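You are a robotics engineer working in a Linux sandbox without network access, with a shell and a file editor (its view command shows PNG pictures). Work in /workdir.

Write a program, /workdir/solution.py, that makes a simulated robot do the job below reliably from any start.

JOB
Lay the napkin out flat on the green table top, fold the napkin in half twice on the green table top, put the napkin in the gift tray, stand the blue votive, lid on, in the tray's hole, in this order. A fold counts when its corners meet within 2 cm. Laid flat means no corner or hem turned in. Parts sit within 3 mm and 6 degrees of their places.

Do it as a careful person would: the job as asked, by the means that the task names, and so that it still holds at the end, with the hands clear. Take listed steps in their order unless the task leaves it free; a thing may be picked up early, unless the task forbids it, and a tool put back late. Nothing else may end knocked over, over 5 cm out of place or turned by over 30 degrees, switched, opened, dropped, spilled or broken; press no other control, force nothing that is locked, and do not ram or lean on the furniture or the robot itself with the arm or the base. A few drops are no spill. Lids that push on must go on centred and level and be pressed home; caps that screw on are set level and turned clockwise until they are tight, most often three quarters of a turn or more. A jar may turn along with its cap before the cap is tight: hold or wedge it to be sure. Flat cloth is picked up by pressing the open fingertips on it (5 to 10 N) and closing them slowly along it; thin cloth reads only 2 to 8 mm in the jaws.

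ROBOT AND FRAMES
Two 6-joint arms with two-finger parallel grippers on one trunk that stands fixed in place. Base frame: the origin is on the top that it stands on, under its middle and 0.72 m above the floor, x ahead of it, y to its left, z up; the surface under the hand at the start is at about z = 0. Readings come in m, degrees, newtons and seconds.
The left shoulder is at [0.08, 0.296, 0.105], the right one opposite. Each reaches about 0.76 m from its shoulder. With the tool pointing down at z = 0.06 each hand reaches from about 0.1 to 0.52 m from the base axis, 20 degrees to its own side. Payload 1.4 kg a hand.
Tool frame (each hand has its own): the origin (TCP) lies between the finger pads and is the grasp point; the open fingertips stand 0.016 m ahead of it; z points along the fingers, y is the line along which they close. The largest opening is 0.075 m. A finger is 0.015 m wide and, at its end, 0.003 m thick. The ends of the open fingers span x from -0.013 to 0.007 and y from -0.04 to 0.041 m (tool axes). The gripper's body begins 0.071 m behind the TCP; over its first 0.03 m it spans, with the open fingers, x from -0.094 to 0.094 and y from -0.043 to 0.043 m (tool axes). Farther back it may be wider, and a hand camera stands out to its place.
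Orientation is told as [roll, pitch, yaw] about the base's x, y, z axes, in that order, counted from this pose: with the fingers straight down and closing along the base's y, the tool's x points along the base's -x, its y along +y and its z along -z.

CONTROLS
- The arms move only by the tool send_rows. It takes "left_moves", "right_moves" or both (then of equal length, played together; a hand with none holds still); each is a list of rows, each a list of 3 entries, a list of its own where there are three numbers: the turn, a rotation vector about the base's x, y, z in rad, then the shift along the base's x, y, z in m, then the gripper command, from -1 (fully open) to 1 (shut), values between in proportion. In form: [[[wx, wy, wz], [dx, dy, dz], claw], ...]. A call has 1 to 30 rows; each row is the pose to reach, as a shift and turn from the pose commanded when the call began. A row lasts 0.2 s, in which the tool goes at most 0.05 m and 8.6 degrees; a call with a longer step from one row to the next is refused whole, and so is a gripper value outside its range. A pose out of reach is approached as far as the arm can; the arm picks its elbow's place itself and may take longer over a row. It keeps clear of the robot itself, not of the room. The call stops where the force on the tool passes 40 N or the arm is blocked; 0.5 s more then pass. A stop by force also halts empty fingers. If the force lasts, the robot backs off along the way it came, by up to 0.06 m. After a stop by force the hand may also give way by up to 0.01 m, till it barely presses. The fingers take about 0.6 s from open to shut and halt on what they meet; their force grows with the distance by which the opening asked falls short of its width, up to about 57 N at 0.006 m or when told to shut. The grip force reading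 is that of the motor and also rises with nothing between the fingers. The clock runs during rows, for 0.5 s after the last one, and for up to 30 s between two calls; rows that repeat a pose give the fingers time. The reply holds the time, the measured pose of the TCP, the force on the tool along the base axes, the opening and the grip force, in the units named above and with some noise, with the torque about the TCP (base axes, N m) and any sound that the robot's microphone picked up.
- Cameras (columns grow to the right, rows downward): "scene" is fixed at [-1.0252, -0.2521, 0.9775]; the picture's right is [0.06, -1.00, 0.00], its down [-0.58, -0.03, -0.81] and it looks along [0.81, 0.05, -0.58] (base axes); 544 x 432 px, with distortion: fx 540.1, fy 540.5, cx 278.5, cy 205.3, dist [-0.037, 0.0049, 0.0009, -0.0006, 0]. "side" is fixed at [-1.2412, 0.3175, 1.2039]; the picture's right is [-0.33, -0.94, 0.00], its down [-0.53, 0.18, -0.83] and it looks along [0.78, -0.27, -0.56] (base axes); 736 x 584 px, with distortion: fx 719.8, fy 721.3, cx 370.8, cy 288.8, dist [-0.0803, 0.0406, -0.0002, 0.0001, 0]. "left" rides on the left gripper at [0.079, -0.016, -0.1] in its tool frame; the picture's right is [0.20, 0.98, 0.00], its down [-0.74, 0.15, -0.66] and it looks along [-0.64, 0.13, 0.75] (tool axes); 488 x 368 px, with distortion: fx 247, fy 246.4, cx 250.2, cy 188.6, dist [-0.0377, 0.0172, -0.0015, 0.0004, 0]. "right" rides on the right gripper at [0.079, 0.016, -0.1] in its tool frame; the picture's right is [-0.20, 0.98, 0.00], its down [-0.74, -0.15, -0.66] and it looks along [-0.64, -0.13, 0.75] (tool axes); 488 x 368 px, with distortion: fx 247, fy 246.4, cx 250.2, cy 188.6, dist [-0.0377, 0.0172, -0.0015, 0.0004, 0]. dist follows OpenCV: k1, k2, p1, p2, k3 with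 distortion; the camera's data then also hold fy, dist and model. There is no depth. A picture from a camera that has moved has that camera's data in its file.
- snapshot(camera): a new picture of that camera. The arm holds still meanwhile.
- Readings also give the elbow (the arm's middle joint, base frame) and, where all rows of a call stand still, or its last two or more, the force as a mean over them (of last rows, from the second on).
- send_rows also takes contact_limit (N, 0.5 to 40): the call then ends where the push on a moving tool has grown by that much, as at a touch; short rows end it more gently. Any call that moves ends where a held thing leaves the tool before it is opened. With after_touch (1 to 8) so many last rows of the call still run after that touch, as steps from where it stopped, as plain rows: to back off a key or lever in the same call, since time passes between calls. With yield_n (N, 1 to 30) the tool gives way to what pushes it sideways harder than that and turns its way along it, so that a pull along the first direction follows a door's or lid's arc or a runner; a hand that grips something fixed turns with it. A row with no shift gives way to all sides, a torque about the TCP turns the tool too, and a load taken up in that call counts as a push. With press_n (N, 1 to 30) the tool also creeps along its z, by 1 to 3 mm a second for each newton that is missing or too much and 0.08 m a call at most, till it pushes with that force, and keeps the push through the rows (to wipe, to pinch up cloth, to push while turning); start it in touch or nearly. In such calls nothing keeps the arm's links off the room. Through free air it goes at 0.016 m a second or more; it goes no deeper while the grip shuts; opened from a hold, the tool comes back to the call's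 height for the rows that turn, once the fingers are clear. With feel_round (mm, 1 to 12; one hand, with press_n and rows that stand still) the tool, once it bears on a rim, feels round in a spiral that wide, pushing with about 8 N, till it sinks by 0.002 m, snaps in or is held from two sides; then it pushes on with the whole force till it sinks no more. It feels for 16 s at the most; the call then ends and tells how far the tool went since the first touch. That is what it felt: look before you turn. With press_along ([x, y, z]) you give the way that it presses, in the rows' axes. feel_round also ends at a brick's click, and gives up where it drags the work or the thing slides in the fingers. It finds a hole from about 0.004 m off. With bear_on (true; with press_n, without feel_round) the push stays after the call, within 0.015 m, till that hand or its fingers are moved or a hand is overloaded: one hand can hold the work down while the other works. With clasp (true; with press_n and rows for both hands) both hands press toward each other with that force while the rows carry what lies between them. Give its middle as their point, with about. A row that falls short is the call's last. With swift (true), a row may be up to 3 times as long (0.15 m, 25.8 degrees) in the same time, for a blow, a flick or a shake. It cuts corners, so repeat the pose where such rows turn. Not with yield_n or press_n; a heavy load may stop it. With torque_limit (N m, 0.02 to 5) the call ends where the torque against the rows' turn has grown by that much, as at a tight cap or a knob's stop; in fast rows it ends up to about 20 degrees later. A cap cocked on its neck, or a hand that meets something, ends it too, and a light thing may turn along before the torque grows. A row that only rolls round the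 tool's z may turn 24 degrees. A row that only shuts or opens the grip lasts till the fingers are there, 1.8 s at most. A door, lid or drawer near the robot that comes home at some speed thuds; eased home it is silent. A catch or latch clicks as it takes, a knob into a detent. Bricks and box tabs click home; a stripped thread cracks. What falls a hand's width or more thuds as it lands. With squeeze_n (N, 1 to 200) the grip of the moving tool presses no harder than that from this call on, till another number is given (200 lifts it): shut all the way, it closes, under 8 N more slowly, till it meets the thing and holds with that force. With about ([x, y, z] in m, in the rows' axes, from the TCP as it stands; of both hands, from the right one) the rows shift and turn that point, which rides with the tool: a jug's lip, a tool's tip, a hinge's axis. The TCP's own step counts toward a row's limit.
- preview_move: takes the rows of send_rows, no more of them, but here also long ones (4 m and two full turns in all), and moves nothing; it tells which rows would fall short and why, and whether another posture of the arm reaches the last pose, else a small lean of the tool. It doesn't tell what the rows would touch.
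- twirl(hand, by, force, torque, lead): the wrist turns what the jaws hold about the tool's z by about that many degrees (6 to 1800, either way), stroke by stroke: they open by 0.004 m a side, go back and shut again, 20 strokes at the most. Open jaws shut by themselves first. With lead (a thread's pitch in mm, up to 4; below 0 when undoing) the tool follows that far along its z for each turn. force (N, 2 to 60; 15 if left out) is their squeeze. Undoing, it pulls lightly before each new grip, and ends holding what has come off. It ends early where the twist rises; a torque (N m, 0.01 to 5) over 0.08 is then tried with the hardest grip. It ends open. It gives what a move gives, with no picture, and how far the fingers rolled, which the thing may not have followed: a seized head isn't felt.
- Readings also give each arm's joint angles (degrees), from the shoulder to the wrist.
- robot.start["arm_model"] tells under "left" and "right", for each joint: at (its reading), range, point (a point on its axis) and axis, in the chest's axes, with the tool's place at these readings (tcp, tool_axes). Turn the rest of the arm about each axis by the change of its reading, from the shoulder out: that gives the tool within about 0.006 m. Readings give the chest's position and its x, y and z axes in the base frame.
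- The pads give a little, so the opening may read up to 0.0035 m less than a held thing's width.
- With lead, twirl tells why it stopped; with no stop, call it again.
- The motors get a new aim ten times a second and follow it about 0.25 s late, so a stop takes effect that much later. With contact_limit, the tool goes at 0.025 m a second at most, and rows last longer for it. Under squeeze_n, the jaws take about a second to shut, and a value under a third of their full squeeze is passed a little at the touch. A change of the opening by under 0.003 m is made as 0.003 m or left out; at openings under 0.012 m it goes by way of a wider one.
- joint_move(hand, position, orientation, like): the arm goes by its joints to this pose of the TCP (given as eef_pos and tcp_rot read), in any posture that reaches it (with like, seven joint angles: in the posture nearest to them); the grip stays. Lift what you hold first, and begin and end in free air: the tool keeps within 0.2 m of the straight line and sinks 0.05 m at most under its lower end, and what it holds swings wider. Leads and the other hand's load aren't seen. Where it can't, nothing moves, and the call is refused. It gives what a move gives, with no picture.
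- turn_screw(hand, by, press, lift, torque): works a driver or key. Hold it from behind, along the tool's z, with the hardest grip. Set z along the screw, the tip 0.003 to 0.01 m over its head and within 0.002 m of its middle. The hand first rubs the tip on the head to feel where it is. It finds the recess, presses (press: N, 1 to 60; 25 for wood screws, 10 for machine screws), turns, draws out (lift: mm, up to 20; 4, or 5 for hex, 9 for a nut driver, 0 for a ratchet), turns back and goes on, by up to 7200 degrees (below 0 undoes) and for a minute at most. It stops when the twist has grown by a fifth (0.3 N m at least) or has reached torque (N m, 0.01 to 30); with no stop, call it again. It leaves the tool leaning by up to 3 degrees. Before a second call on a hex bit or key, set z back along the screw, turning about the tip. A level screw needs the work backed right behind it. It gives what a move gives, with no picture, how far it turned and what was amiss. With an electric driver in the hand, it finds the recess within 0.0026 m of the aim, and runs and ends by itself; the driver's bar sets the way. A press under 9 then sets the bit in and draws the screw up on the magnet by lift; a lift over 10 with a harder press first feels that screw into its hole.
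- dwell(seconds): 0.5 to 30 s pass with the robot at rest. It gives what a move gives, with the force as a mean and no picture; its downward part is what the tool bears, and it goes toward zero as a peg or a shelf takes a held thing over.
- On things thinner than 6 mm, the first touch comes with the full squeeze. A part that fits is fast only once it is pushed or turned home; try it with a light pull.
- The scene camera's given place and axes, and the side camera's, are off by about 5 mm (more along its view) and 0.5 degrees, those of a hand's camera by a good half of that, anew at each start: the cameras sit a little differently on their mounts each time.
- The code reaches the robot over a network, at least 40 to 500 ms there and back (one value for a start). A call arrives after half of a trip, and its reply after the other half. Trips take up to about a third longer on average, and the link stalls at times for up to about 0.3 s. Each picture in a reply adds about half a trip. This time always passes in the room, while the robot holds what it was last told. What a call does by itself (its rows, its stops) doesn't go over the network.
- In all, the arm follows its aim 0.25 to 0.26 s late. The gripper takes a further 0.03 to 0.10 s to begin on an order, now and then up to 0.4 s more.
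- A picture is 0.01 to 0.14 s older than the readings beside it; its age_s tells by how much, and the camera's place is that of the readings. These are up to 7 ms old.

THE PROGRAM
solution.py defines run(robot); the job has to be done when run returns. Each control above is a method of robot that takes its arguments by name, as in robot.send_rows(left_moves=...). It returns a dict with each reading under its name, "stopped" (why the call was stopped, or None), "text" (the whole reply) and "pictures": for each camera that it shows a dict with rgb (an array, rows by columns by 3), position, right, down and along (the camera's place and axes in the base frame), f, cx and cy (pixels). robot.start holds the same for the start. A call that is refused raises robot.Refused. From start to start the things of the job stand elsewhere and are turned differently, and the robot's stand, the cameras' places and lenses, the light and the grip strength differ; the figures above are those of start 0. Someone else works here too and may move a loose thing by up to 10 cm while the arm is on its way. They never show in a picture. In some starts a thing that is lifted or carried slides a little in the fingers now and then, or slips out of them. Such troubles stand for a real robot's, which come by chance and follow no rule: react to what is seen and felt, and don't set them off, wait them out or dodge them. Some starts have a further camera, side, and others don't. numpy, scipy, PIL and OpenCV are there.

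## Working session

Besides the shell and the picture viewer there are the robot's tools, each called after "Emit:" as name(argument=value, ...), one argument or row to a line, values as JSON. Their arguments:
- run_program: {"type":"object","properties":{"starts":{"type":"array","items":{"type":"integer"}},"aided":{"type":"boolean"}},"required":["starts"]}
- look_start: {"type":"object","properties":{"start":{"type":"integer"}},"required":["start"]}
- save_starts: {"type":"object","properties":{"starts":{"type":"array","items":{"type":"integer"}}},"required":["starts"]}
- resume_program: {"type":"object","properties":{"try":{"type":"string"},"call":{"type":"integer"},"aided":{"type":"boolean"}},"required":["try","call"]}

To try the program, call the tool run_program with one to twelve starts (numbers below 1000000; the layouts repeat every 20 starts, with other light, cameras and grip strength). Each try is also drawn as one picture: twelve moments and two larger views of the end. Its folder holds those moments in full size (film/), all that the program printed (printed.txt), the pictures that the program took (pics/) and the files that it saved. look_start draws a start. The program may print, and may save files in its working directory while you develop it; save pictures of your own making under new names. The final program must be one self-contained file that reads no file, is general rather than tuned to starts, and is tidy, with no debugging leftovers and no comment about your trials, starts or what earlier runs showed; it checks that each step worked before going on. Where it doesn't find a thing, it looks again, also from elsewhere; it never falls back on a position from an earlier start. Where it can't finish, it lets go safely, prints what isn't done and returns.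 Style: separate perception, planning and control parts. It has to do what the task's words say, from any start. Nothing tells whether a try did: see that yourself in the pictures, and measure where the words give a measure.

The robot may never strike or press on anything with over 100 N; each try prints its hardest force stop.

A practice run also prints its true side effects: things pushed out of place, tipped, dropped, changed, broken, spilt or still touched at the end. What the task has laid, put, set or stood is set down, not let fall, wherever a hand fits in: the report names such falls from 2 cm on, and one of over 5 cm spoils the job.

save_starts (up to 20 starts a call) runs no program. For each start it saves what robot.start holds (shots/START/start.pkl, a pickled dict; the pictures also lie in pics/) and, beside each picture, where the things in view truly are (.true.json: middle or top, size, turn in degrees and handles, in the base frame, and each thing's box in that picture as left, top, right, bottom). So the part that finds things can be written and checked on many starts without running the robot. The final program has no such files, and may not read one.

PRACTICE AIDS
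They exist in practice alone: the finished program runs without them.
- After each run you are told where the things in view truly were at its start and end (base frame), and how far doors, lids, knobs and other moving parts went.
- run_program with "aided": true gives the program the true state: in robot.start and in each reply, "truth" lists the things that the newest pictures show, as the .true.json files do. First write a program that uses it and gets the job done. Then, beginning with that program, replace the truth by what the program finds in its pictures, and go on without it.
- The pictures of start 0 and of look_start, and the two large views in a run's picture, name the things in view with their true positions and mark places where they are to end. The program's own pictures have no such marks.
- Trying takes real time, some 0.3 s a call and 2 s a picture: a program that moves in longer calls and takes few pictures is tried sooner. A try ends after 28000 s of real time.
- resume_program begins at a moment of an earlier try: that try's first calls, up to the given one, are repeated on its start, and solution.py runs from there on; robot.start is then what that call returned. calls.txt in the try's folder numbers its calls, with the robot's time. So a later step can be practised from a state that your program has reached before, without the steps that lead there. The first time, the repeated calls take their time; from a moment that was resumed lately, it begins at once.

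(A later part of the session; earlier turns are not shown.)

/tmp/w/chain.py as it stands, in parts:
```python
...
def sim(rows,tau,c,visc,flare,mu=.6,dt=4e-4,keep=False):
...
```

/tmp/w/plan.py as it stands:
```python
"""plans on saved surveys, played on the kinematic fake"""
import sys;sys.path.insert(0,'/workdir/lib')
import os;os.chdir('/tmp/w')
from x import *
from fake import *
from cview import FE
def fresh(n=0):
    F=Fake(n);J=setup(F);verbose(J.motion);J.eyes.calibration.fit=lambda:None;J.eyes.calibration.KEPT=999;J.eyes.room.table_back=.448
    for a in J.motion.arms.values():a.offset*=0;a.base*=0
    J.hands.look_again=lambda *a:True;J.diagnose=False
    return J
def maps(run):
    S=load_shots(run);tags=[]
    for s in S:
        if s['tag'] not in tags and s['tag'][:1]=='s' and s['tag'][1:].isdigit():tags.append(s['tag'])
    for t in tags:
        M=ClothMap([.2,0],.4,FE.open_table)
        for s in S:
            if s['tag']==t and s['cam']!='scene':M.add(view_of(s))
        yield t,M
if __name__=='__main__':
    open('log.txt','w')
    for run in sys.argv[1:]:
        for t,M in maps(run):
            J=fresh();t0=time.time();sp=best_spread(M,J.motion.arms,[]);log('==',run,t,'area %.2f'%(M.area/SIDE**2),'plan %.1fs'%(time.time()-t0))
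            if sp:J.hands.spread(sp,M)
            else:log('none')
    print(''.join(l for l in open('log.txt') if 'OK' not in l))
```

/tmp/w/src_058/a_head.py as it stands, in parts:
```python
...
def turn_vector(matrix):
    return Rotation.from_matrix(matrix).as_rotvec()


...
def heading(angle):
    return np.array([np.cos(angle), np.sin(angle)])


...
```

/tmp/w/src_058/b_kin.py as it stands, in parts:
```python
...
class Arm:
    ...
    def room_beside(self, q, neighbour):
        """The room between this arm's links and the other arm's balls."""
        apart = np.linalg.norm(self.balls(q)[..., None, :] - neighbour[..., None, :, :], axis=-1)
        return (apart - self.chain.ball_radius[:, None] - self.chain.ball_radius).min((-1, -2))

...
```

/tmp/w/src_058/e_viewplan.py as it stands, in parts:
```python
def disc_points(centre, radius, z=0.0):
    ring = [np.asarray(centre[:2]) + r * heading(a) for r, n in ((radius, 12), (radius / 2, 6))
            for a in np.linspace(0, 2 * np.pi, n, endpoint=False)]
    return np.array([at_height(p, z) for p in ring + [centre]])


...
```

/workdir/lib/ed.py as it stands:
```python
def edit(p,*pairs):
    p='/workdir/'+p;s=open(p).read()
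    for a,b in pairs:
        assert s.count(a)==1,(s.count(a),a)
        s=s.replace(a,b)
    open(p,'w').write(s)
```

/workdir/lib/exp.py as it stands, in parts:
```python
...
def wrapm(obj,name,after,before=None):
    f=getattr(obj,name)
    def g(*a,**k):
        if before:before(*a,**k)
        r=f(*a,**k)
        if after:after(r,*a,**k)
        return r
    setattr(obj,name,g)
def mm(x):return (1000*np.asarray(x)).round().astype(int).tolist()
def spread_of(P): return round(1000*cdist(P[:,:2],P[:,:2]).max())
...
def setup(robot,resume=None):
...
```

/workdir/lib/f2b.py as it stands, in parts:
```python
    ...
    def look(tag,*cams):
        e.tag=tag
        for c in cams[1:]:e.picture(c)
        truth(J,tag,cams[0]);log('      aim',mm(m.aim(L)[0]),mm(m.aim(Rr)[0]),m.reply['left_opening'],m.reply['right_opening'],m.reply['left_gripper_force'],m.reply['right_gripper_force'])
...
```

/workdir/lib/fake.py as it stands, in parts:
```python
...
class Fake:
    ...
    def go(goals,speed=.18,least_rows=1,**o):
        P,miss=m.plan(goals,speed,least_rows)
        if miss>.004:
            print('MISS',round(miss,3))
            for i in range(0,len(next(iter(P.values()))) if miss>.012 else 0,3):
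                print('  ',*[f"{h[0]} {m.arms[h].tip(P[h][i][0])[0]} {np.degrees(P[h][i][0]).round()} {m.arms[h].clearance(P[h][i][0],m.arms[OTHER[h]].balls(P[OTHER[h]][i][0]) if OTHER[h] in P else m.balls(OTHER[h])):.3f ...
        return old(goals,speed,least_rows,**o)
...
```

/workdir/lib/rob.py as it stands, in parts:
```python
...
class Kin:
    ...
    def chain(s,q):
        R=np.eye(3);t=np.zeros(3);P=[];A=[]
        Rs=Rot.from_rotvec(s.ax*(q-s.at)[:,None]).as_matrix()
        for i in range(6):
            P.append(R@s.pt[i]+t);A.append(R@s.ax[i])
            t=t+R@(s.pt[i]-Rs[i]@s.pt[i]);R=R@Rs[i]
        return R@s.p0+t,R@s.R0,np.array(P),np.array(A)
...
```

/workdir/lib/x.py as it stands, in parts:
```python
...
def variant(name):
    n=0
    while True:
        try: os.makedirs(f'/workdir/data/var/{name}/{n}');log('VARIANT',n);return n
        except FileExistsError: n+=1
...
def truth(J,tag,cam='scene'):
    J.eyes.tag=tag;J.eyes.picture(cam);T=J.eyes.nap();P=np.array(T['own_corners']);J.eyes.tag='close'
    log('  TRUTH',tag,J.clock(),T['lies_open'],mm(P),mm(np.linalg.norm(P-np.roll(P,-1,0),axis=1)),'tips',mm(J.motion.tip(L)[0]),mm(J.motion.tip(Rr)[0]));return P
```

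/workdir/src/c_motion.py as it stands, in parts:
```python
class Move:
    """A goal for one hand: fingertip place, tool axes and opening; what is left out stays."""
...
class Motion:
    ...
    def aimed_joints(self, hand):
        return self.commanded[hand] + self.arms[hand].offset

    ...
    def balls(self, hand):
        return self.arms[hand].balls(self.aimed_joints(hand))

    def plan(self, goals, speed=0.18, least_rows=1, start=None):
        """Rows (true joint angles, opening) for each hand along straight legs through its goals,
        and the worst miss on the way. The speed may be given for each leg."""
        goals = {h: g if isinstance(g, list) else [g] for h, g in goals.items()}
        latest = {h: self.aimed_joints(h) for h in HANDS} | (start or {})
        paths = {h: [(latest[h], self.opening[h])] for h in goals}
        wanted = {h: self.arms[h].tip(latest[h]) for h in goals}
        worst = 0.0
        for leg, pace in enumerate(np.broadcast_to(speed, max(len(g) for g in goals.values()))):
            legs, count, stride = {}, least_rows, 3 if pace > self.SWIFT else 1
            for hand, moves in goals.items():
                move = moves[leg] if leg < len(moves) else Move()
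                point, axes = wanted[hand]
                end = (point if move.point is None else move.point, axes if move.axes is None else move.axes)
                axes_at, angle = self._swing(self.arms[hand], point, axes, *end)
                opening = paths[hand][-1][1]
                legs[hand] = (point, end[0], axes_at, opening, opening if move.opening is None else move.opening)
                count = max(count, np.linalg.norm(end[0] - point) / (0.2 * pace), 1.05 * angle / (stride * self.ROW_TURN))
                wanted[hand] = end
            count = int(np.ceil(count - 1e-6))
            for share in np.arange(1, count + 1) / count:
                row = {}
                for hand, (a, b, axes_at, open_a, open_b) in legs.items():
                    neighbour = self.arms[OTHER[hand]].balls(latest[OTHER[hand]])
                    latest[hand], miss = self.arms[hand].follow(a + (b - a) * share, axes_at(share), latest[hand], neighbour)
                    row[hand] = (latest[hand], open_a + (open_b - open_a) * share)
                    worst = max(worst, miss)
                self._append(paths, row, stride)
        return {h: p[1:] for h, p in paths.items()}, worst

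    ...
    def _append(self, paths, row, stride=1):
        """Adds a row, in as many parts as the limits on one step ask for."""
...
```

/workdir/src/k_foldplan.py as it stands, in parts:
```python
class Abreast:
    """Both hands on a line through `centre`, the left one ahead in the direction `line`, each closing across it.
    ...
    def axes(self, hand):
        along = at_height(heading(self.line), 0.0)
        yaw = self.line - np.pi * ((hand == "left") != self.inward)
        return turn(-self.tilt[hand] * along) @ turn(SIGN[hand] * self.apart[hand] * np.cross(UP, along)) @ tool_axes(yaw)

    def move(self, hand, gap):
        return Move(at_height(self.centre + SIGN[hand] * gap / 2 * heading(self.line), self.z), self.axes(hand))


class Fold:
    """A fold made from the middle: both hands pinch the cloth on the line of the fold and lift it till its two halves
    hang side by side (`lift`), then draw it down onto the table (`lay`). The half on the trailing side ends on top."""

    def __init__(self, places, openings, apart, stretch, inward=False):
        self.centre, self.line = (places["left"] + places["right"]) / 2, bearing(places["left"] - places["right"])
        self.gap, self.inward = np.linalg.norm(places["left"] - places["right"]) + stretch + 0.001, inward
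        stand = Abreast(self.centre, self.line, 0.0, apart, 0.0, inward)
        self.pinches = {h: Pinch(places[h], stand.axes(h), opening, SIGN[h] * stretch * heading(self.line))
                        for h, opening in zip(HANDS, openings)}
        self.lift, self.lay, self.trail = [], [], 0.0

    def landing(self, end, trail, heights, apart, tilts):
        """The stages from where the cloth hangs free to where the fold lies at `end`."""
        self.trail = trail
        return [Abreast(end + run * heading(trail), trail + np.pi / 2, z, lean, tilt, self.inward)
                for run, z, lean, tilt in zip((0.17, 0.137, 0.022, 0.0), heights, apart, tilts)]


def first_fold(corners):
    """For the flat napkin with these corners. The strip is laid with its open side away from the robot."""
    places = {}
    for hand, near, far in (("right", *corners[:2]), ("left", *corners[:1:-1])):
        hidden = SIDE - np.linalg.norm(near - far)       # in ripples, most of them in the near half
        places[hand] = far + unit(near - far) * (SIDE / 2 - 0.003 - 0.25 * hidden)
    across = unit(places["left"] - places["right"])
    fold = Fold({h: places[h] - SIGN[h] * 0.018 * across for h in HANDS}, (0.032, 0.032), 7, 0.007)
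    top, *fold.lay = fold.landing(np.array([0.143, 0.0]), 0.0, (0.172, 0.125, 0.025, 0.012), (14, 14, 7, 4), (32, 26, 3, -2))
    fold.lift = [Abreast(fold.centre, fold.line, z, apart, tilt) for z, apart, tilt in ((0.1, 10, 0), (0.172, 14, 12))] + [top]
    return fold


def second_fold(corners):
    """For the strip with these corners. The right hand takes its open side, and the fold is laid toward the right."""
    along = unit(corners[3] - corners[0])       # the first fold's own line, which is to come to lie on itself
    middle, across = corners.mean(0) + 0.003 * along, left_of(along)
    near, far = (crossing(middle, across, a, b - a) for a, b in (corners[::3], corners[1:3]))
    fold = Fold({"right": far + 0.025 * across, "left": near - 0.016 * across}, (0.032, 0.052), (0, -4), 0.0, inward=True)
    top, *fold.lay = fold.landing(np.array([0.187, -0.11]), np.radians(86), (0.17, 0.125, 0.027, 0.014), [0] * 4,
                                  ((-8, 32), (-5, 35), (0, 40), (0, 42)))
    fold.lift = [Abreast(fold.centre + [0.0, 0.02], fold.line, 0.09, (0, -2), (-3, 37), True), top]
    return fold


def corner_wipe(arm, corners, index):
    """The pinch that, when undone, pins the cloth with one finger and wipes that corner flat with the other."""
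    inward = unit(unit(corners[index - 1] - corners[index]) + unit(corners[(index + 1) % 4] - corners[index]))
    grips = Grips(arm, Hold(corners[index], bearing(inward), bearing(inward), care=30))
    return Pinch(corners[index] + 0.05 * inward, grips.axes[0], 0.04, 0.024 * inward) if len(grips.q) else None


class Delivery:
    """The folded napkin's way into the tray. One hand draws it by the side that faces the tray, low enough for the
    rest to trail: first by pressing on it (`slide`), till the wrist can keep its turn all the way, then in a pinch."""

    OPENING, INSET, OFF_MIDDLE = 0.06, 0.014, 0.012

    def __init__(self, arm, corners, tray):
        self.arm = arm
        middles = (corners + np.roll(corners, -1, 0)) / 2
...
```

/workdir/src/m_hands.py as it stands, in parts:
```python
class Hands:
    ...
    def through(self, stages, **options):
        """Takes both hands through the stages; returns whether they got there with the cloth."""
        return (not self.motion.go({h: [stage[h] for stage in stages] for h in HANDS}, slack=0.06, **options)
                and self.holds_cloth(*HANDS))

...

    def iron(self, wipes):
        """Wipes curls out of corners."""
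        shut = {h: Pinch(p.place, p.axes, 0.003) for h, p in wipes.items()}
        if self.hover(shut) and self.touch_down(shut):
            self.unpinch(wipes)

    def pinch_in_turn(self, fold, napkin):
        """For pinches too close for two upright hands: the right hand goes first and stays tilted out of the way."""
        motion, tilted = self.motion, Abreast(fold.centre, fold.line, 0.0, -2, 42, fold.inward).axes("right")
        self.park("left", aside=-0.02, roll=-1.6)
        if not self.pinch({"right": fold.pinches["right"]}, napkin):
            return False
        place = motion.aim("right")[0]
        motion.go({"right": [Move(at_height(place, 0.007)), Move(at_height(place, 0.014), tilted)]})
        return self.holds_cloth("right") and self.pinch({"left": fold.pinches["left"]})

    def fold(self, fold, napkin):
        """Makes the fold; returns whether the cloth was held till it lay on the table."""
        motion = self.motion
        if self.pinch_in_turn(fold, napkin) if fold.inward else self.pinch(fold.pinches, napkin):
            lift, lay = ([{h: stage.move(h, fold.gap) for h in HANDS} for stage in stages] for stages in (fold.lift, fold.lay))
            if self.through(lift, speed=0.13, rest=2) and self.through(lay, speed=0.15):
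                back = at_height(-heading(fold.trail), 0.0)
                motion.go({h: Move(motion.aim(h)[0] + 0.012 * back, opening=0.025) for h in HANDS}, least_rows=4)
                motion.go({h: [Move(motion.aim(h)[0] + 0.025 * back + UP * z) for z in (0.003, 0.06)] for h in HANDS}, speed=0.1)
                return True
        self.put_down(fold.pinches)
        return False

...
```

View /workdir/view/b.png

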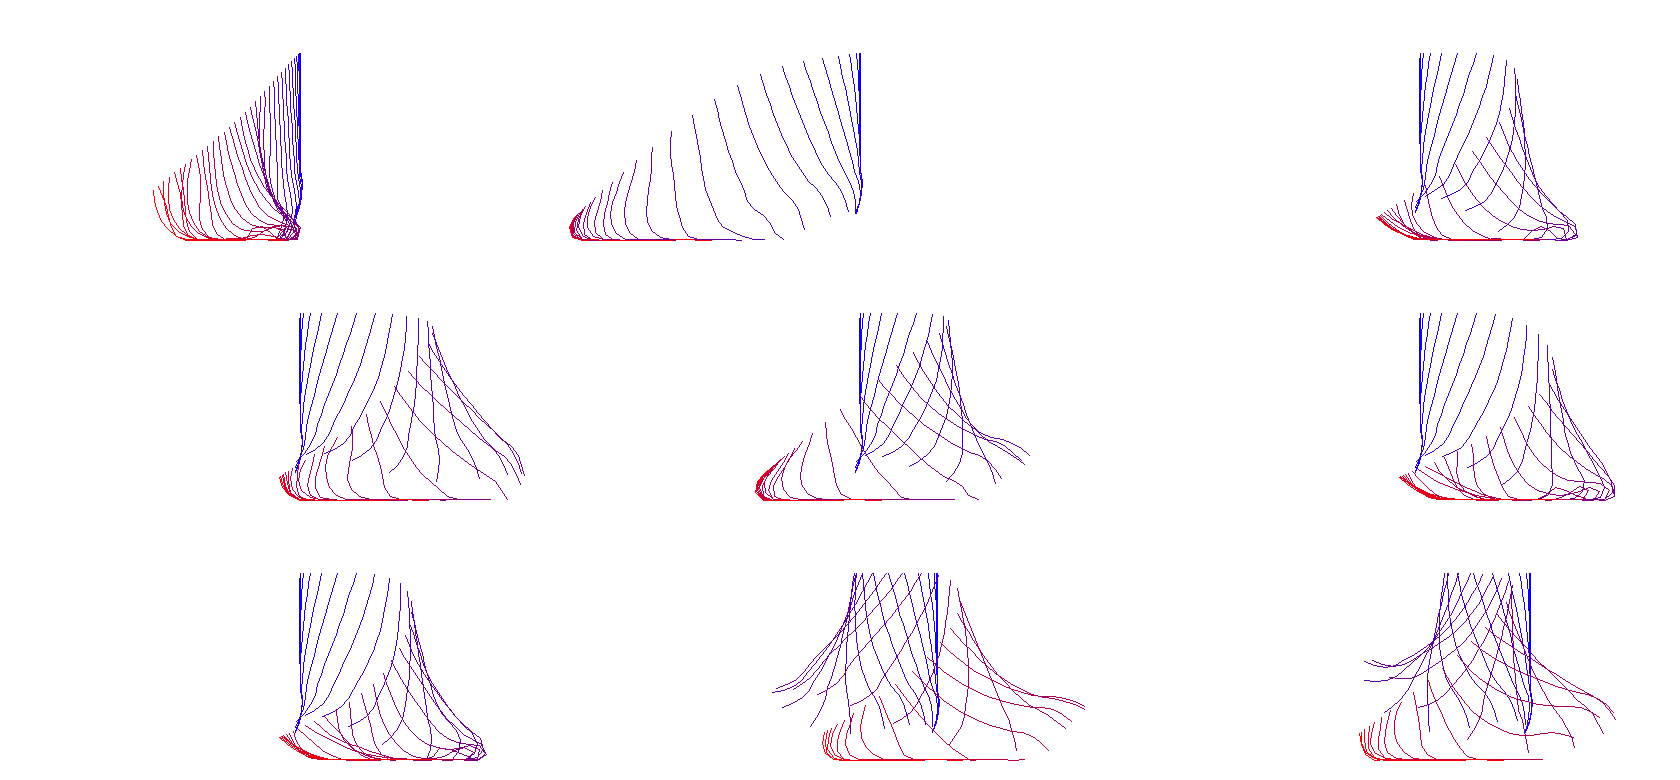

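```bash
cd /tmp/w && cat > opt.py <<'E'
from chain import *
import itertools,sys
rng=np.random.default_rng(int(sys.argv[1]));n=int(sys.argv[2])
Q=np.array([(.055,.014,.0004,.168),(.055,.02,.002,.18),(.085,.017,.001,.174),(.115,.014,.0004,.18),(.115,.02,.002,.168)])
mean=np.array({4:[(-.03,.17),(.09,.17),(.0,.13),(-.08,.04)],5:[(.07,.17),(-.04,.17),(.02,.17),(.13,.17),(.05,.08)]}[n]) ;sd=np.ones((n,2))*[.04,.02]
def fix(W):
    W[...,0]=np.clip(W[...,0],-.11,.14);W[...,1]=np.clip(W[...,1],.04,.185)
    for i in range(1,W.shape[1]):
        d=W[:,i]-W[:,i-1];W[:,i]=W[:,i-1]+d*np.minimum(1,.125/(np.linalg.norm(d,axis=1,keepdims=True)+1e-9))
    return W
mean[0,1]=.172;sd[0,1]=0
for it in range(5):
    W=fix(mean+sd*rng.normal(size=(120,n,2)));W[0]=mean
    last=W[:,-1:]+[-.06,0];last[...,1]=np.maximum(W[:,-1:,1]-.06,.035);F=np.concatenate([W,last,last+[-.02,0]],1)
    rows=np.repeat(F,len(Q),0);q=np.tile(Q,(len(W),1));rows[...,1]+=(q[:,3:]-.172)
    x,touch,tt,_=sim(rows,q[:,0],q[:,1],q[:,2],np.full(len(q),np.radians(70)),dt=5e-4)
    t=np.nan_to_num(touch.reshape(len(W),-1),nan=-90);sc=np.minimum(t,140-t).min(1)+.2*np.minimum(t,60).mean(1);o=np.argsort(-sc)[:12]
    mean=W[o].mean(0);sd=W[o].std(0)*1.2+.002*(sd>0)
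    print(it,(W[o[0]]*1000).round().astype(int).tolist(),t[o[0]].round(),flush=True)
print('mean',(mean*1000).round().astype(int).tolist())
E
(python opt.py 0 4 > o4.txt &  python opt.py 0 5 > o5.txt; wait); cat o4.txt o5.txt
```

```text
0 [[-52, 172], [72, 158], [77, 168], [-26, 97]] [64. 65. 45. 34. 22.]
1 [[-99, 172], [26, 159], [53, 143], [-48, 70]] [40. 70. 45. 37. 18.]
2 [[-101, 170], [24, 169], [75, 147], [-29, 77]] [88. 70. 51. 41. 27.]
3 [[-70, 168], [26, 166], [71, 161], [-23, 81]] [75. 57. 42. 34. 18.]
4 [[-101, 164], [24, 163], [94, 168], [3, 82]] [94. 69. 53. 41. 28.]
mean [[-86, 170], [37, 160], [-40, 143], [-7, 75]]
0 [[36, 172], [-59, 172], [27, 172], [140, 185], [62, 88]] [108. 109.  59.  42.  29.]
1 [[62, 172], [-63, 174], [58, 185], [93, 176], [43, 95]] [104.  96.  64.  42.  28.]
2 [[-81, 173], [-87, 185], [36, 161], [140, 166], [46, 84]] [105.  74.  55.  43.  30.]
3 [[-16, 176], [-61, 170], [54, 173], [140, 171], [61, 74]] [110.  82.  57.  44.  30.]
4 [[37, 161], [-73, 177], [20, 185], [118, 177], [46, 76]] [109. 105.  59.  43.  29.]
mean [[52, 168], [-41, 168], [39, 178], [126, 171], [36, 91]]
```

```bash
cd /workdir
cat > lib/f2d.py <<'E'
def flick(J,way,x=.192,gap=.105,end=-.11):
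    m,H,e=J.motion,J.hands,J.eyes
    def st(y,z,a,b):return {h:Abreast([x+(.008 if z>.1 else 0),y],np.pi,z,0,(a,b),True).move(h,gap) for h in HANDS}
    stages=[st(y,z,*((-5,34) if z>.1 else (-3,37))) for y,z in way]
    H.through(stages[:1],speed=.15,rest=4);t=m.reply['clock']
    H.through(stages[1:],speed=.69);log('flick took',m.reply['clock']-t,len(stages)-1,m.reply['stopped'])
    J.truthful and truth(J,'land',Rr)
    H.through([st(end+.022,.027,0,40),st(end,.014,0,42)],speed=.15)
    back=np.array([0,-1.,0])
    m.go({h:Move(m.aim(h)[0]+.012*back,opening=.025) for h in HANDS},least_rows=4)
    m.go({h:[Move(m.aim(h)[0]+.025*back+UP*z) for z in (.003,.06)] for h in HANDS},speed=.1)
    if J.truthful:
        C=truth(J,'up',Rr);log('SPREAD',spread_of(C),mm(C-C.mean(0)))
WAYS=[[(-.06,.172),(.064,.168),(.134,.168),(.043,.082),(-.02,.035)],
      [(.04,.172),(-.055,.172),(.03,.175),(.135,.174),(.05,.085),(-.015,.035)]]
E
cat > solution.py <<'E'
import sys; sys.path.insert(0,'/workdir/lib')
from x import *
def run(robot):
    J=setup(robot,'079_start114');J.diagnose=False;J.truthful=True
    exec(open('/workdir/lib/f2d.py').read(),globals())
    flick(J,WAYS[variant('f2f')])
E
cat > /tmp/w/plan3.py <<'E'
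import sys;sys.path.insert(0,'/tmp/w')
from plan import *
open('log.txt','w');exec(open('/workdir/lib/f2d.py').read())
J=fresh();m,H=J.motion,J.hands;J.truthful=False
def rect(c,a,l,w):return np.array([np.array(c)+sx*w/2*heading(a)+sy*l/2*heading(a+np.pi/2) for sx,sy in((-1,-1),(1,-1),(1,1),(-1,1))])
for way in WAYS:
    f=second_fold(rect([.212,0],0,.322,.16));H.pinch_in_turn(f,True);H.through([{h:s.move(h,f.gap) for h in HANDS} for s in f.lift]);flick(J,way)
    J.eyes.look({h:disc_points([.22,SIGN[h]*.08],.1) for h in HANDS})
print(open('log.txt').read())
E
python /tmp/w/plan3.py
```

```text
MISS 0.009
MISS 0.008
   pinch r t13 #4 [267, 3] lean -4 yaw -0 tip [270, 3, 6] 0.0015 OK
   pinch l t23 #8 [148, 3] lean 0 yaw 180 tip [148, 3, 6] 0.0015 OK
flick took 2.6999999999999993 4 None
   pinch r t48 #21 [267, 3] lean -4 yaw -0 tip [270, 3, 6] 0.0015 OK
   pinch l t58 #25 [148, 3] lean 0 yaw 180 tip [148, 3, 6] 0.0015 OK
flick took 3.3000000000000043 5 None
```

```bash
cd /workdir; cat >> /tmp/w/plan3.py <<'E'
f=second_fold(rect([.212,0],0,.322,.16));H.pinch_in_turn(f,True);H.through([{h:s.move(h,f.gap) for h in HANDS} for s in f.lift])
old=m.play
def play(P,**o):
    print('--',o)
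    for i in range(len(P[L])):print(*[f"{mm(m.arms[h].tip(P[h][i][0])[0])} {np.degrees(P[h][i][0]).round().astype(int)}" for h in P],round(m.arms[L].room_beside(P[L][i][0],m.arms[Rr].balls(P[Rr][i][0])),3))
    return old(P,**o)
m.play=play;flick(J,WAYS[0])
E
python /tmp/w/plan3.py | tail -n +10 | head -30
```

```text
-- {'slack': 0.06, 'rest': 4}
[141, 39, 170] [  82   -9  100   81   91 -102] [257, 32, 170] [45  6 92 56 69 53] 0.02
[142, 14, 171] [  84   -3   95   81   93 -101] [256, 9, 171] [42  3 96 57 67 49] 0.02
[144, -10, 171] [  85    3   89   82   95 -100] [255, -14, 171] [39 -1 99 58 66 45] 0.018
[146, -35, 172] [ 86   9  82  83  97 -99] [254, -37, 172] [ 35  -4 102  59  64  41] 0.017
[147, -60, 172] [ 88  15  76  84 100 -98] [252, -60, 172] [ 31  -7 105  61  63  37] 0.017
MISS 0.011
-- {'slack': 0.06, 'swift': True}
[148, 64, 168] [  78  -12  102   84   89 -101] [253, 64, 168] [47 10 91 52 65 54] 0.012
[148, 134, 168] [  75  -32  116   84   90 -104] [252, 134, 168] [55 23 73 55 71 60] 0.014
[151, 107, 149] [ 79 -28 119  76  93 -99] [250, 115, 143] [54 24 74 62 73 74] 0.01
[150, 83, 128] [ 82 -23 122  68  96 -94] [248, 95, 120] [53 26 74 69 76 88] -0.027
[146, 61, 105] [ 86 -19 125  60  99 -89] [247, 71, 99] [ 52  28  75  76  78 102] -0.036
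[139, 43, 82] [ 90 -15 128  53 102 -84] [245, 44, 81] [ 52  30  75  84  80 116] 0.003
[140, -19, 36] [ 92 -10 144  14 106 -88] [245, -19, 34] [ 50  30  85  84  89 116] 0.005
-- {'slack': 0.06}
[140, -24, 36] [ 89  -7 138  22 101 -92] [245, -25, 33] [ 50  30  86  84  91 116] 0.009
[140, -30, 35] [ 88  -6 136  23  99 -93] [245, -30, 33] [ 50  29  87  84  91 116] 0.009
[140, -36, 34] [ 87  -4 133  26  96 -95] [245, -36, 33] [ 49  28  88  83  92 116] 0.011
[140, -42, 33] [ 86   0 128  31  94 -95] [245, -42, 32] [ 49  28  89  84  92 116] 0.011
[140, -48, 33] [ 85   1 126  31  93 -96] [245, -48, 31] [ 48  28  90  84  93 116] 0.01
[140, -53, 32] [ 85   1 128  28  93 -98] [245, -53, 31] [ 48  27  91  84  93 116] 0.01
[140, -59, 31] [  85    1  129   25   93 -100] [245, -59, 30] [ 48  27  92  84  94 116] 0.01
[140, -65, 30] [  85    1  130   22   92 -102] [245, -65, 29] [ 47  26  93  84  94 115] 0.01
[140, -70, 30] [  85    1  131   20   92 -104] [245, -71, 29] [ 47  26  93  84  95 114] 0.009
[141, -74, 27] [  86    6  124   27   94 -100] [244, -71, 29] [ 47  26  93  83  96 107] 0.008
[141, -76, 26] [ 87  10 117  35  96 -96] [243, -71, 28] [47 26 93 82 97 99] 0.008
[141, -77, 26] [ 88  15 110  42  98 -92] [243, -72, 28] [48 26 93 81 98 92] 0.008
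[140, -77, 27] [ 89  19 104  49 100 -88] [244, -74, 28] [48 26 93 80 98 84] 0.009
[140, -76, 29] [ 90  24  97  56 102 -84] [245, -76, 28] [48 27 93 79 99 76] 0.011
```

```bash
cd /workdir; python - <<'E'
import sys;sys.path.insert(0,'lib')
from ed import edit
edit('src/c_motion.py',('''            count = int(np.ceil(count - 1e-6))
            for share in np.arange(1, count + 1) / count:
                row = {}
''','''            count, steps = int(np.ceil(count - 1e-6)), 2 * stride - 1       # long rows are solved in several steps
            for step in range(1, count * steps + 1):
                row, share = {}, step / (count * steps)
'''),('''                self._append(paths, row, stride)
        return {h: p[1:]''','''                if step % steps == 0:
                    self._append(paths, row, stride)
        return {h: p[1:]'''))
E
python /tmp/w/plan3.py | head -40
```

```text
   pinch r t13 #4 [267, 3] lean -4 yaw -0 tip [270, 3, 6] 0.0015 OK
   pinch l t23 #8 [148, 3] lean 0 yaw 180 tip [148, 3, 6] 0.0015 OK
flick took 1.5 4 None
   pinch r t46 #21 [267, 3] lean -4 yaw -0 tip [270, 3, 6] 0.0015 OK
   pinch l t56 #25 [148, 3] lean 0 yaw 180 tip [148, 3, 6] 0.0015 OK
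flick took 1.6999999999999957 5 None

-- {'slack': 0.06, 'rest': 4}
[141, 39, 170] [  82   -9  100   81   91 -102] [257, 32, 170] [45  6 92 56 69 53] 0.02
[142, 14, 171] [  84   -3   95   81   93 -101] [256, 9, 171] [42  3 96 57 67 49] 0.02
[144, -10, 171] [  85    3   89   82   95 -100] [255, -14, 171] [39 -1 99 58 66 45] 0.018
[146, -35, 172] [ 86   9  82  83  97 -99] [254, -37, 172] [ 35  -4 102  59  64  41] 0.017
[147, -60, 172] [ 88  15  76  84 100 -98] [252, -60, 172] [ 31  -7 105  61  63  37] 0.017
-- {'slack': 0.06, 'swift': True}
[148, 64, 168] [  78  -12  102   84   89 -101] [253, 64, 168] [47 10 91 52 65 54] 0.012
[148, 134, 168] [  75  -32  116   84   90 -104] [252, 134, 168] [55 23 73 55 71 60] 0.014
[139, 43, 82] [ 86  -5 117  65  96 -95] [245, 43, 82] [ 46   6 115  31  65  52] 0.013
[139, -20, 35] [ 86  10 112  54  95 -95] [245, -20, 35] [ 37   2 130  23  61  43] 0.013
-- {'slack': 0.06}
[139, -43, 32] [ 88  15 106  56  98 -97] [245, -43, 32] [ 33   0 133  24  59  39] 0.019
[139, -65, 30] [ 88  21  99  58  98 -96] [244, -65, 30] [ 28  -2 136  25  56  34] 0.018
[139, -88, 27] [ 88  27  91  61  99 -97] [244, -88, 27] [ 23  -4 139  26  54  30] 0.017
[139, -110, 14] [ 88  33  84  63  97 -96] [244, -110, 14] [ 17  -4 143  23  51  24] 0.012
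-- {}
[139, -113, 14] [ 88  34  84  62  98 -96] [244, -113, 14] [ 16  -4 143  24  51  23] 0.013
[139, -116, 14] [ 88  34  83  63  98 -96] [244, -116, 14] [ 16  -4 143  24  51  22] 0.013
[139, -119, 14] [ 88  35  82  63  98 -96] [244, -119, 14] [ 15  -4 143  25  51  21] 0.013
[139, -122, 14] [ 88  36  81  63  98 -96] [244, -122, 14] [ 14  -4 143  25  50  21] 0.013
-- {}
[139, -134, 15] [ 89  37  79  63 101 -97] [244, -134, 16] [ 11  -5 143  28  50  17] 0.018
[139, -147, 17] [ 90  40  75  64 101 -98] [244, -147, 17] [  8  -5 143  31  49  13] 0.014
[139, -147, 36] [ 89  39  71  69 100 -97] [244, -147, 36] [  8  -8 140  37  49  13] 0.014
[139, -147, 55] [ 89  39  67  73 100 -97] [244, -147, 55] [  8 -10 137  42  49  13] 0.015
[139, -147, 74] [ 89  39  63  77 100 -97] [244, -147, 74] [  8 -12 134  47  49  13] 0.015
```

Emit:
resume_program(
  try="079_start114",
  call=92,
  aided=true,
)

```text
start 114: the program ran to its end; ended at 220 s after 7 calls; force stops 0; side effects: none; picture: runs/080_start114/film.png
truly, at the start (base frame, m): napkin middle [0.154, -0.04, 0.018], its own corners [[0.105, 0.036, 0.001], [0.201, 0.016, 0.006], [0.183, -0.106, 0.037], [0.167, 0.019, 0.046]], 22% lying open; green table top top [0.198, -0.32, 0.0], turned 90.0 degrees; gift tray top [0.21, -0.707, 0.005], turned 90.0 degrees; votive candle middle [0.025, -0.567, 0.027], turned -104.0 degrees; votive lid middle [0.026, -0.754, 0.015], turned -2.0 degrees; gift tray middle [0.21, -0.67, 0.014], turned -90.0 degrees; door lever middle [0.472, 0.561, 0.301], turned to -0.0 degrees (shut 0.0, open 40.0)
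truly, at the end (base frame, m): napkin middle [0.198, -0.056, 0.005], its own corners [[0.281, 0.015, 0.013], [0.271, 0.019, 0.006], [0.271, 0.022, 0.001], [0.272, 0.009, 0.004]], 26% lying open; green table top top [0.198, -0.32, 0.0], turned 90.0 degrees; gift tray top [0.21, -0.707, 0.005], turned 90.0 degrees; votive candle middle [0.025, -0.567, 0.027], turned -104.0 degrees; votive lid middle [0.026, -0.754, 0.015], turned -2.0 degrees
truly, parts that move: door lever turns from 0 (shut) to 40 (open) degrees: -0 at the start, -0 to -0 on the way, -0 at the end
```

```bash
cd /workdir; cat runs/080*/log.txt
```

```text
VARIANT 0
flick took 1.5999999999999943 4 None
  TRUTH land t215 #3 0.22 [[280, 100, 13], [269, 103, 6], [270, 106, 1], [271, 94, 4]] [13, 6, 12, 14] tips [139, -20, 37] [243, -17, 36]
  TRUTH up t220 #7 0.26 [[281, 15, 13], [271, 19, 6], [271, 22, 1], [272, 9, 4]] [13, 6, 13, 14] tips [137, -146, 72] [245, -147, 74]
SPREAD 13 [[7, -1, 7], [-3, 3, 0], [-3, 6, -5], [-2, -7, -2]]
```

```bash
cd /workdir; python - <<'E'
import sys;sys.path.insert(0,'lib')
from ed import edit
s=open('src/k_foldplan.py').read()
a=s.index('    def landing(');b=s.index('def first_fold')
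s=s[:a]+'''    def landing(self, end, trail, apart, tilts):
        """The stages from where the cloth hangs free to where the fold lies at `end`. The halves' ends curl outward when
        they leave the table and would land turned under, so a flick swings them out along `trail` as they come down."""
        self.trail = trail
        return [Abreast(end + run * heading(trail), trail + np.pi / 2, z, lean, tilt, self.inward)
                for (run, z), lean, tilt in zip(self.FLICK, apart, tilts)]


'''+s[b:]
a=s.index('def corner_wipe');b=s.index('class Delivery');s=s[:a]+s[b:]
open('src/k_foldplan.py','w').write(s)
edit('src/k_foldplan.py',('''ends on top."""

''','''ends on top."""

    FLICK = (0.02, 0.172), (0.144, 0.168), (0.214, 0.168), (0.123, 0.082), (0.06, 0.035), (0.022, 0.026), (0.0, 0.013)
    FLICK_SPEEDS = [0.69] * 4 + [0.15] * 2

'''),('''fold.landing(np.array([0.143, 0.0]), 0.0, (0.172, 0.125, 0.025, 0.012), (14, 14, 7, 4), (32, 26, 3, -2))
    fold.lift = [Abreast(fold.centre, fold.line, z, apart, tilt) for z, apart, tilt in ((0.1, 10, 0), (0.172, 14, 12))] + [top]
''','''fold.landing(np.array([0.133, 0.0]), 0.0, (14, 14, 14, 12, 9, 7, 4), (10, 25, 38, 18, 5, 3, -2))
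    fold.lift = [Abreast(fold.centre, fold.line, z, apart, tilt) for z, apart, tilt in ((0.1, 10, 0), (0.172, 14, 12))] + [top]
'''),('''fold.landing(np.array([0.187, -0.11]), np.radians(86), (0.17, 0.125, 0.027, 0.014), [0] * 4,
                                  ((-8, 32), (-5, 35), (0, 40), (0, 42)))
    fold.lift = [Abreast(fold.centre + [0.0, 0.02], fold.line, 0.09, (0, -2), (-3, 37), True), top]
''','''fold.landing(np.array([0.19, -0.1]), np.radians(87), [0] * 7,
                                  [(-5, 34)] * 3 + [(-3, 37)] * 2 + [(0, 40), (0, 42)])
    fold.lift = [Abreast(fold.centre, fold.line, z, (0, -2), tilt, True) for z, tilt in ((0.09, (-3, 37)), (0.17, (-7, 33)))] + [top]
'''))
s=open('src/m_hands.py').read()
a=s.index('    def iron(');b=s.index('    def pinch_in_turn');open('src/m_hands.py','w').write(s[:a]+s[b:])
edit('src/m_hands.py',("self.through(lift, speed=0.13, rest=2) and self.through(lay, speed=0.15)","self.through(lift, speed=0.13, rest=2) and self.through(lay, speed=fold.FLICK_SPEEDS)"))
E
cat > /tmp/w/plan2.py <<'E'
import sys;sys.path.insert(0,'/tmp/w')
from plan import *
open('log.txt','w')
J=fresh();m,H=J.motion,J.hands
def rect(c,a,l,w):return np.array([np.array(c)+sx*w/2*heading(a)+sy*l/2*heading(a+np.pi/2) for sx,sy in((-1,-1),(1,-1),(1,1),(-1,1))])
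def room():return m.arms[L].room_beside(m.aimed_joints(L),m.balls(Rr))
def th(r,st,**k):
    log('   at',*[f"{h[0]} {mm(m.aim(h)[0])} dev {np.degrees(np.linalg.norm(turn_vector(st[-1][h].axes@m.aim(h)[1].T))):.0f}" for h in HANDS],'room %.3f'%room())
wrapm(H,'through',th)
wrapm(H,'pinch',lambda r,ps,*a:log('   dev',[np.degrees(turn_vector(p.axes.T@m.aim(h)[1])).round(1) for h,p in ps.items()],'room %.3f'%room()))
old=m.play
def play(P,**o):
    if o.get('swift'):
        for i in range(len(P[L])):log('     ',*[f"{mm(m.arms[h].tip(P[h][i][0])[0])} {np.degrees(P[h][i][0]).round().astype(int)}" for h in P],round(m.arms[L].room_beside(P[L][i][0],m.arms[Rr].balls(P[Rr][i][0])),3))
    return old(P,**o)
m.play=play
for da,dx in ((0,0),(.06,.02)):
    H.fold(first_fold(rect([.22,0],da,.32,.315)),True)
    J.eyes.look({h:disc_points([.22,SIGN[h]*.08],.1) for h in HANDS})
    H.fold(second_fold(rect([.212+dx,0],da/2,.322,.16)),True)
    J.eyes.look({h:disc_points([.22,SIGN[h]*.08],.1) for h in HANDS})
print(open('log.txt').read())
E
python /tmp/w/plan2.py
```

```text
FOLD t0 #0
   pinch l t9 #3 [224, 142] lean -7 yaw -90 tip [224, 144, 7] 0.0015 OK
   pinch r t9 #3 [224, -142] lean -7 yaw 90 tip [224, -144, 7] 0.0015 OK
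   dev [array([ 0.,  0., -0.]), array([-0.,  0.,  0.])] room 0.074
   at l [153, 146, 172] dev 0 r [153, -146, 172] dev 0 room 0.102
      [277, 146, 168] [ 48 -21 113  61  98 -48] [277, -146, 168] [ 47 -21 113  61  98 -48] 0.132
      [347, 146, 168] [ 41 -20 119  42 102 -58] [347, -146, 168] [ 41 -20 119  42 102 -58] 0.145
      [256, 146, 82] [ 49 -19 129  50  95 -44] [256, -146, 82] [ 49 -19 129  50  95 -44] 0.113
      [193, 146, 35] [ 55 -16 135  51  89 -35] [193, -146, 35] [ 55 -16 135  51  89 -35] 0.08
      [174, 146, 31] [ 59 -17 136  52  89 -31] [174, -146, 31] [ 59 -17 136  52  89 -31] 0.068
      [155, 146, 26] [ 64 -17 138  52  90 -26] [155, -146, 26] [ 64 -17 138  52  90 -26] 0.056
      [133, 146, 13] [ 67 -13 138  52  87 -23] [133, -146, 13] [ 67 -13 138  52  87 -23] 0.033
   at l [133, 146, 13] dev 0 r [133, -146, 13] dev 0 room 0.033
 fold done True t17 #7
FOLD t21 #10
   pinch r t35 #14 [267, 3] lean -4 yaw -0 tip [270, 3, 6] 0.0015 OK
   dev [array([ 0.,  0., -0.])] room 0.108
   pinch l t45 #18 [148, 3] lean 0 yaw 180 tip [148, 3, 6] 0.0015 OK
   dev [array([-0.4,  1. ,  0.7])] room 0.012
   at l [131, -77, 172] dev 3 r [251, -83, 172] dev 1 room 0.018
      [138, 47, 168] [  81   -8   99   84   89 -102] [257, 41, 168] [45  6 94 54 68 54] 0.018
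      [141, 117, 168] [  78  -28  113   84   90 -105] [261, 111, 168] [52 18 79 54 71 60] 0.023
      [137, 26, 82] [  83   -2  113   66   91 -100] [256, 20, 82] [ 42   4 118  31  65  51] 0.02
      [133, -37, 35] [ 85  13 107  57  90 -98] [253, -43, 35] [ 32   0 132  24  61  42] 0.018
      [132, -56, 30] [ 85  19 101  59  90 -98] [252, -62, 31] [ 28  -2 136  23  58  38] 0.017
      [131, -75, 26] [ 86  24  94  62  90 -98] [251, -81, 26] [ 24  -3 139  23  56  34] 0.016
      [130, -97, 13] [ 86  30  89  61  91 -97] [250, -103, 13] [ 18  -3 143  20  52  28] 0.017
   at l [130, -97, 13] dev 1 r [250, -103, 13] dev 1 room 0.017
 fold done True t53 #22
FOLD t56 #25
   pinch l t65 #28 [215, 142] lean -7 yaw -87 tip [215, 144, 7] 0.0015 OK
   pinch r t65 #28 [232, -142] lean -7 yaw 93 tip [232, -144, 7] 0.0015 OK
   dev [array([ 0.,  0., -0.]), array([-0.,  0.,  0.])] room 0.075
   at l [153, 146, 172] dev 0 r [153, -146, 172] dev 0 room 0.102
      [277, 146, 168] [ 48 -21 113  61  98 -48] [277, -146, 168] [ 47 -21 113  61  98 -48] 0.132
      [347, 146, 168] [ 41 -20 119  42 102 -58] [347, -146, 168] [ 41 -20 119  42 102 -58] 0.145
      [256, 146, 82] [ 49 -19 129  50  95 -44] [256, -146, 82] [ 49 -19 129  50  95 -44] 0.113
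      [193, 146, 35] [ 55 -16 135  51  89 -35] [193, -146, 35] [ 55 -16 135  51  89 -35] 0.08
      [174, 146, 31] [ 59 -17 136  52  89 -31] [174, -146, 31] [ 59 -17 136  52  89 -31] 0.068
      [155, 146, 26] [ 64 -17 138  52  90 -26] [155, -146, 26] [ 64 -17 138  52  90 -26] 0.056
      [133, 146, 13] [ 67 -13 138  52  87 -23] [133, -146, 13] [ 67 -13 138  52  87 -23] 0.033
   at l [133, 146, 13] dev 0 r [133, -146, 13] dev 0 room 0.033
 fold done True t74 #32
FOLD t78 #35
   pinch r t90 #39 [287, 5] lean -4 yaw 2 tip [289, 5, 6] 0.0015 OK
   dev [array([ 0.5, -5.9, -0.1])] room 0.104
   pinch l t100 #43 [168, 1] lean 0 yaw -178 tip [168, 1, 6] 0.0015 OK
   dev [array([-4.6,  9.4,  6.9])] room 0.012
   at l [131, -77, 172] dev 3 r [251, -83, 172] dev 1 room 0.018
      [138, 47, 168] [  81   -8   99   84   89 -102] [257, 41, 168] [45  6 94 54 68 54] 0.018
      [141, 117, 168] [  78  -28  113   84   90 -105] [261, 111, 168] [52 18 79 54 71 60] 0.023
      [137, 26, 82] [  83   -2  113   66   91 -100] [256, 20, 82] [ 42   4 118  31  65  51] 0.02
      [133, -37, 35] [ 85  13 107  57  90 -98] [253, -43, 35] [ 32   0 132  24  61  42] 0.018
      [132, -56, 30] [ 85  19 101  59  90 -98] [252, -62, 31] [ 28  -2 136  23  58  38] 0.017
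      [131, -75, 26] [ 86  24  94  62  90 -98] [251, -81, 26] [ 24  -3 139  23  56  34] 0.016
      [130, -97, 13] [ 86  30  89  61  91 -97] [250, -103, 13] [ 18  -3 143  20  52  28] 0.017
   at l [130, -97, 13] dev 1 r [250, -103, 13] dev 1 room 0.017
 fold done True t109 #47
```

```bash
cd /tmp/w && cat > long.py <<'E'
import chain,numpy as np,cv2
chain.N=28
from chain import sim
def desc(p,q=(.108,.035),v=.034):
    n=int(np.ceil(np.hypot(q[0]-p[0],q[1]-p[1])/v));return [tuple(np.array(p)+(np.array(q)-p)*(i+1)/n) for i in range(n)]
W={'now':[(.228,.31),(.294,.31),(.36,.31),(.36,.305),(.355,.245)],
   'a':[(.16,.31),(.26,.31),(.36,.31),(.33,.29),(.26,.2)],
   'b':[(.12,.31),(.24,.31),(.34,.31),(.30,.28),(.23,.18)],
   'c':[(.12,.31),(.24,.31),(.32,.31),(.32,.28),(.25,.18)],
   'd':[(.12,.31),(.22,.31),(.32,.31),(.32,.30),(.25,.21),(.19,.14)],
   'e':[(.16,.31),(.25,.31),(.33,.31),(.33,.29),(.28,.21),(.22,.14)],
   'far':[(.33,.31),(.35,.30),(.364,.285),(.342,.268),(.32,.25)],
   'f':[(.2,.31),(.28,.31),(.35,.31),(.35,.29),(.30,.21),(.24,.14)],
   'g':[(.2,.31),(.28,.31),(.35,.31),(.33,.28),(.27,.19),(.21,.12)],
}
Q=np.array([(.055,.014,.0004),(.07,.02,.002),(.085,.017,.001),(.115,.014,.0004),(.115,.02,.002)])
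F=[(w+desc(w[-1])+[(.108,.035)]*9)[:11] for w in W.values()];rows=np.repeat(np.array(F,float),len(Q),0);q=np.tile(Q,(len(W),1))
x,touch,tt,fr=sim(rows,q[:,0],q[:,1],q[:,2],np.full(len(q),np.radians(70)),keep=True);fr=np.array(fr)
img=np.full((3*330,3*500,3),255,np.uint8)
for i,name in enumerate(W):
    s=slice(i*len(Q),(i+1)*len(Q));f=fr[:,s];sill=np.where((f[...,1]>.19)&(f[...,1]<.232),f[...,0],0).max((0,2))
    print(name,touch[s].round(),tt[s].round(2),'max x',(f[...,0].max((0,2))*1000).round(),'sill',(sill*1000).round())
    o=np.array([20+500*(i%3),320+330*(i//3)])
    for j,f in enumerate(fr[:45]):cv2.polylines(img,[(f[i*len(Q)+2]*[900,-900]+o).astype(np.int32)],False,(255-5*j,0,5*j),1)
    cv2.polylines(img,[(np.array([(.448,0),(.448,.195),(.39,.195),(.39,.228),(.448,.228)])*[900,-900]+o).astype(np.int32)],False,(0,120,0),2)
cv2.imwrite('/workdir/view/b.png',img)
E
python long.py
```

```text
now [ 5. -3.  0.  3. -9.] [0.92 0.95 0.97 1.   1.01] max x [468. 455. 447. 429. 429.] sill [392. 390. 385. 376. 376.]
a [19. 20. 22. 23. 13.] [0.94 0.96 0.97 0.99 0.99] max x [504. 487. 477. 452. 448.] sill [384. 380. 373. 357. 357.]
b [27. 21. 23. 24. 15.] [0.93 0.94 0.95 0.97 0.97] max x [490. 475. 463. 437. 433.] sill [363. 357. 348. 336. 336.]
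c [11.  2.  7. 12.  4.] [0.89 0.91 0.92 0.94 0.94] max x [469. 453. 444. 422. 419.] sill [359. 359. 350. 334. 334.]
d [20. 26. 27. 27. 14.] [0.96 0.98 0.99 1.01 1.01] max x [475. 457. 446. 423. 420.] sill [367. 361. 354. 336. 336.]
e [ 7.  2.  6. 11.  2.] [0.91 0.93 0.94 0.96 0.96] max x [463. 447. 438. 417. 416.] sill [367. 361. 357. 342. 342.]
far [ -5. -14.  -9.  -5. -19.] [0.75 0.79 0.8  0.85 0.86] max x [390. 388. 386. 380. 380.] sill [362. 361. 360. 357. 357.]
f [ 8. -3.  1.  6. -3.] [0.89 0.91 0.92 0.95 0.95] max x [469. 454. 446. 427. 426.] sill [383. 378. 371. 361. 361.]
g [21.  2.  6.  9. -2.] [0.88 0.89 0.9  0.92 0.92] max x [465. 449. 441. 422. 419.] sill [366. 362. 360. 347. 347.]
```

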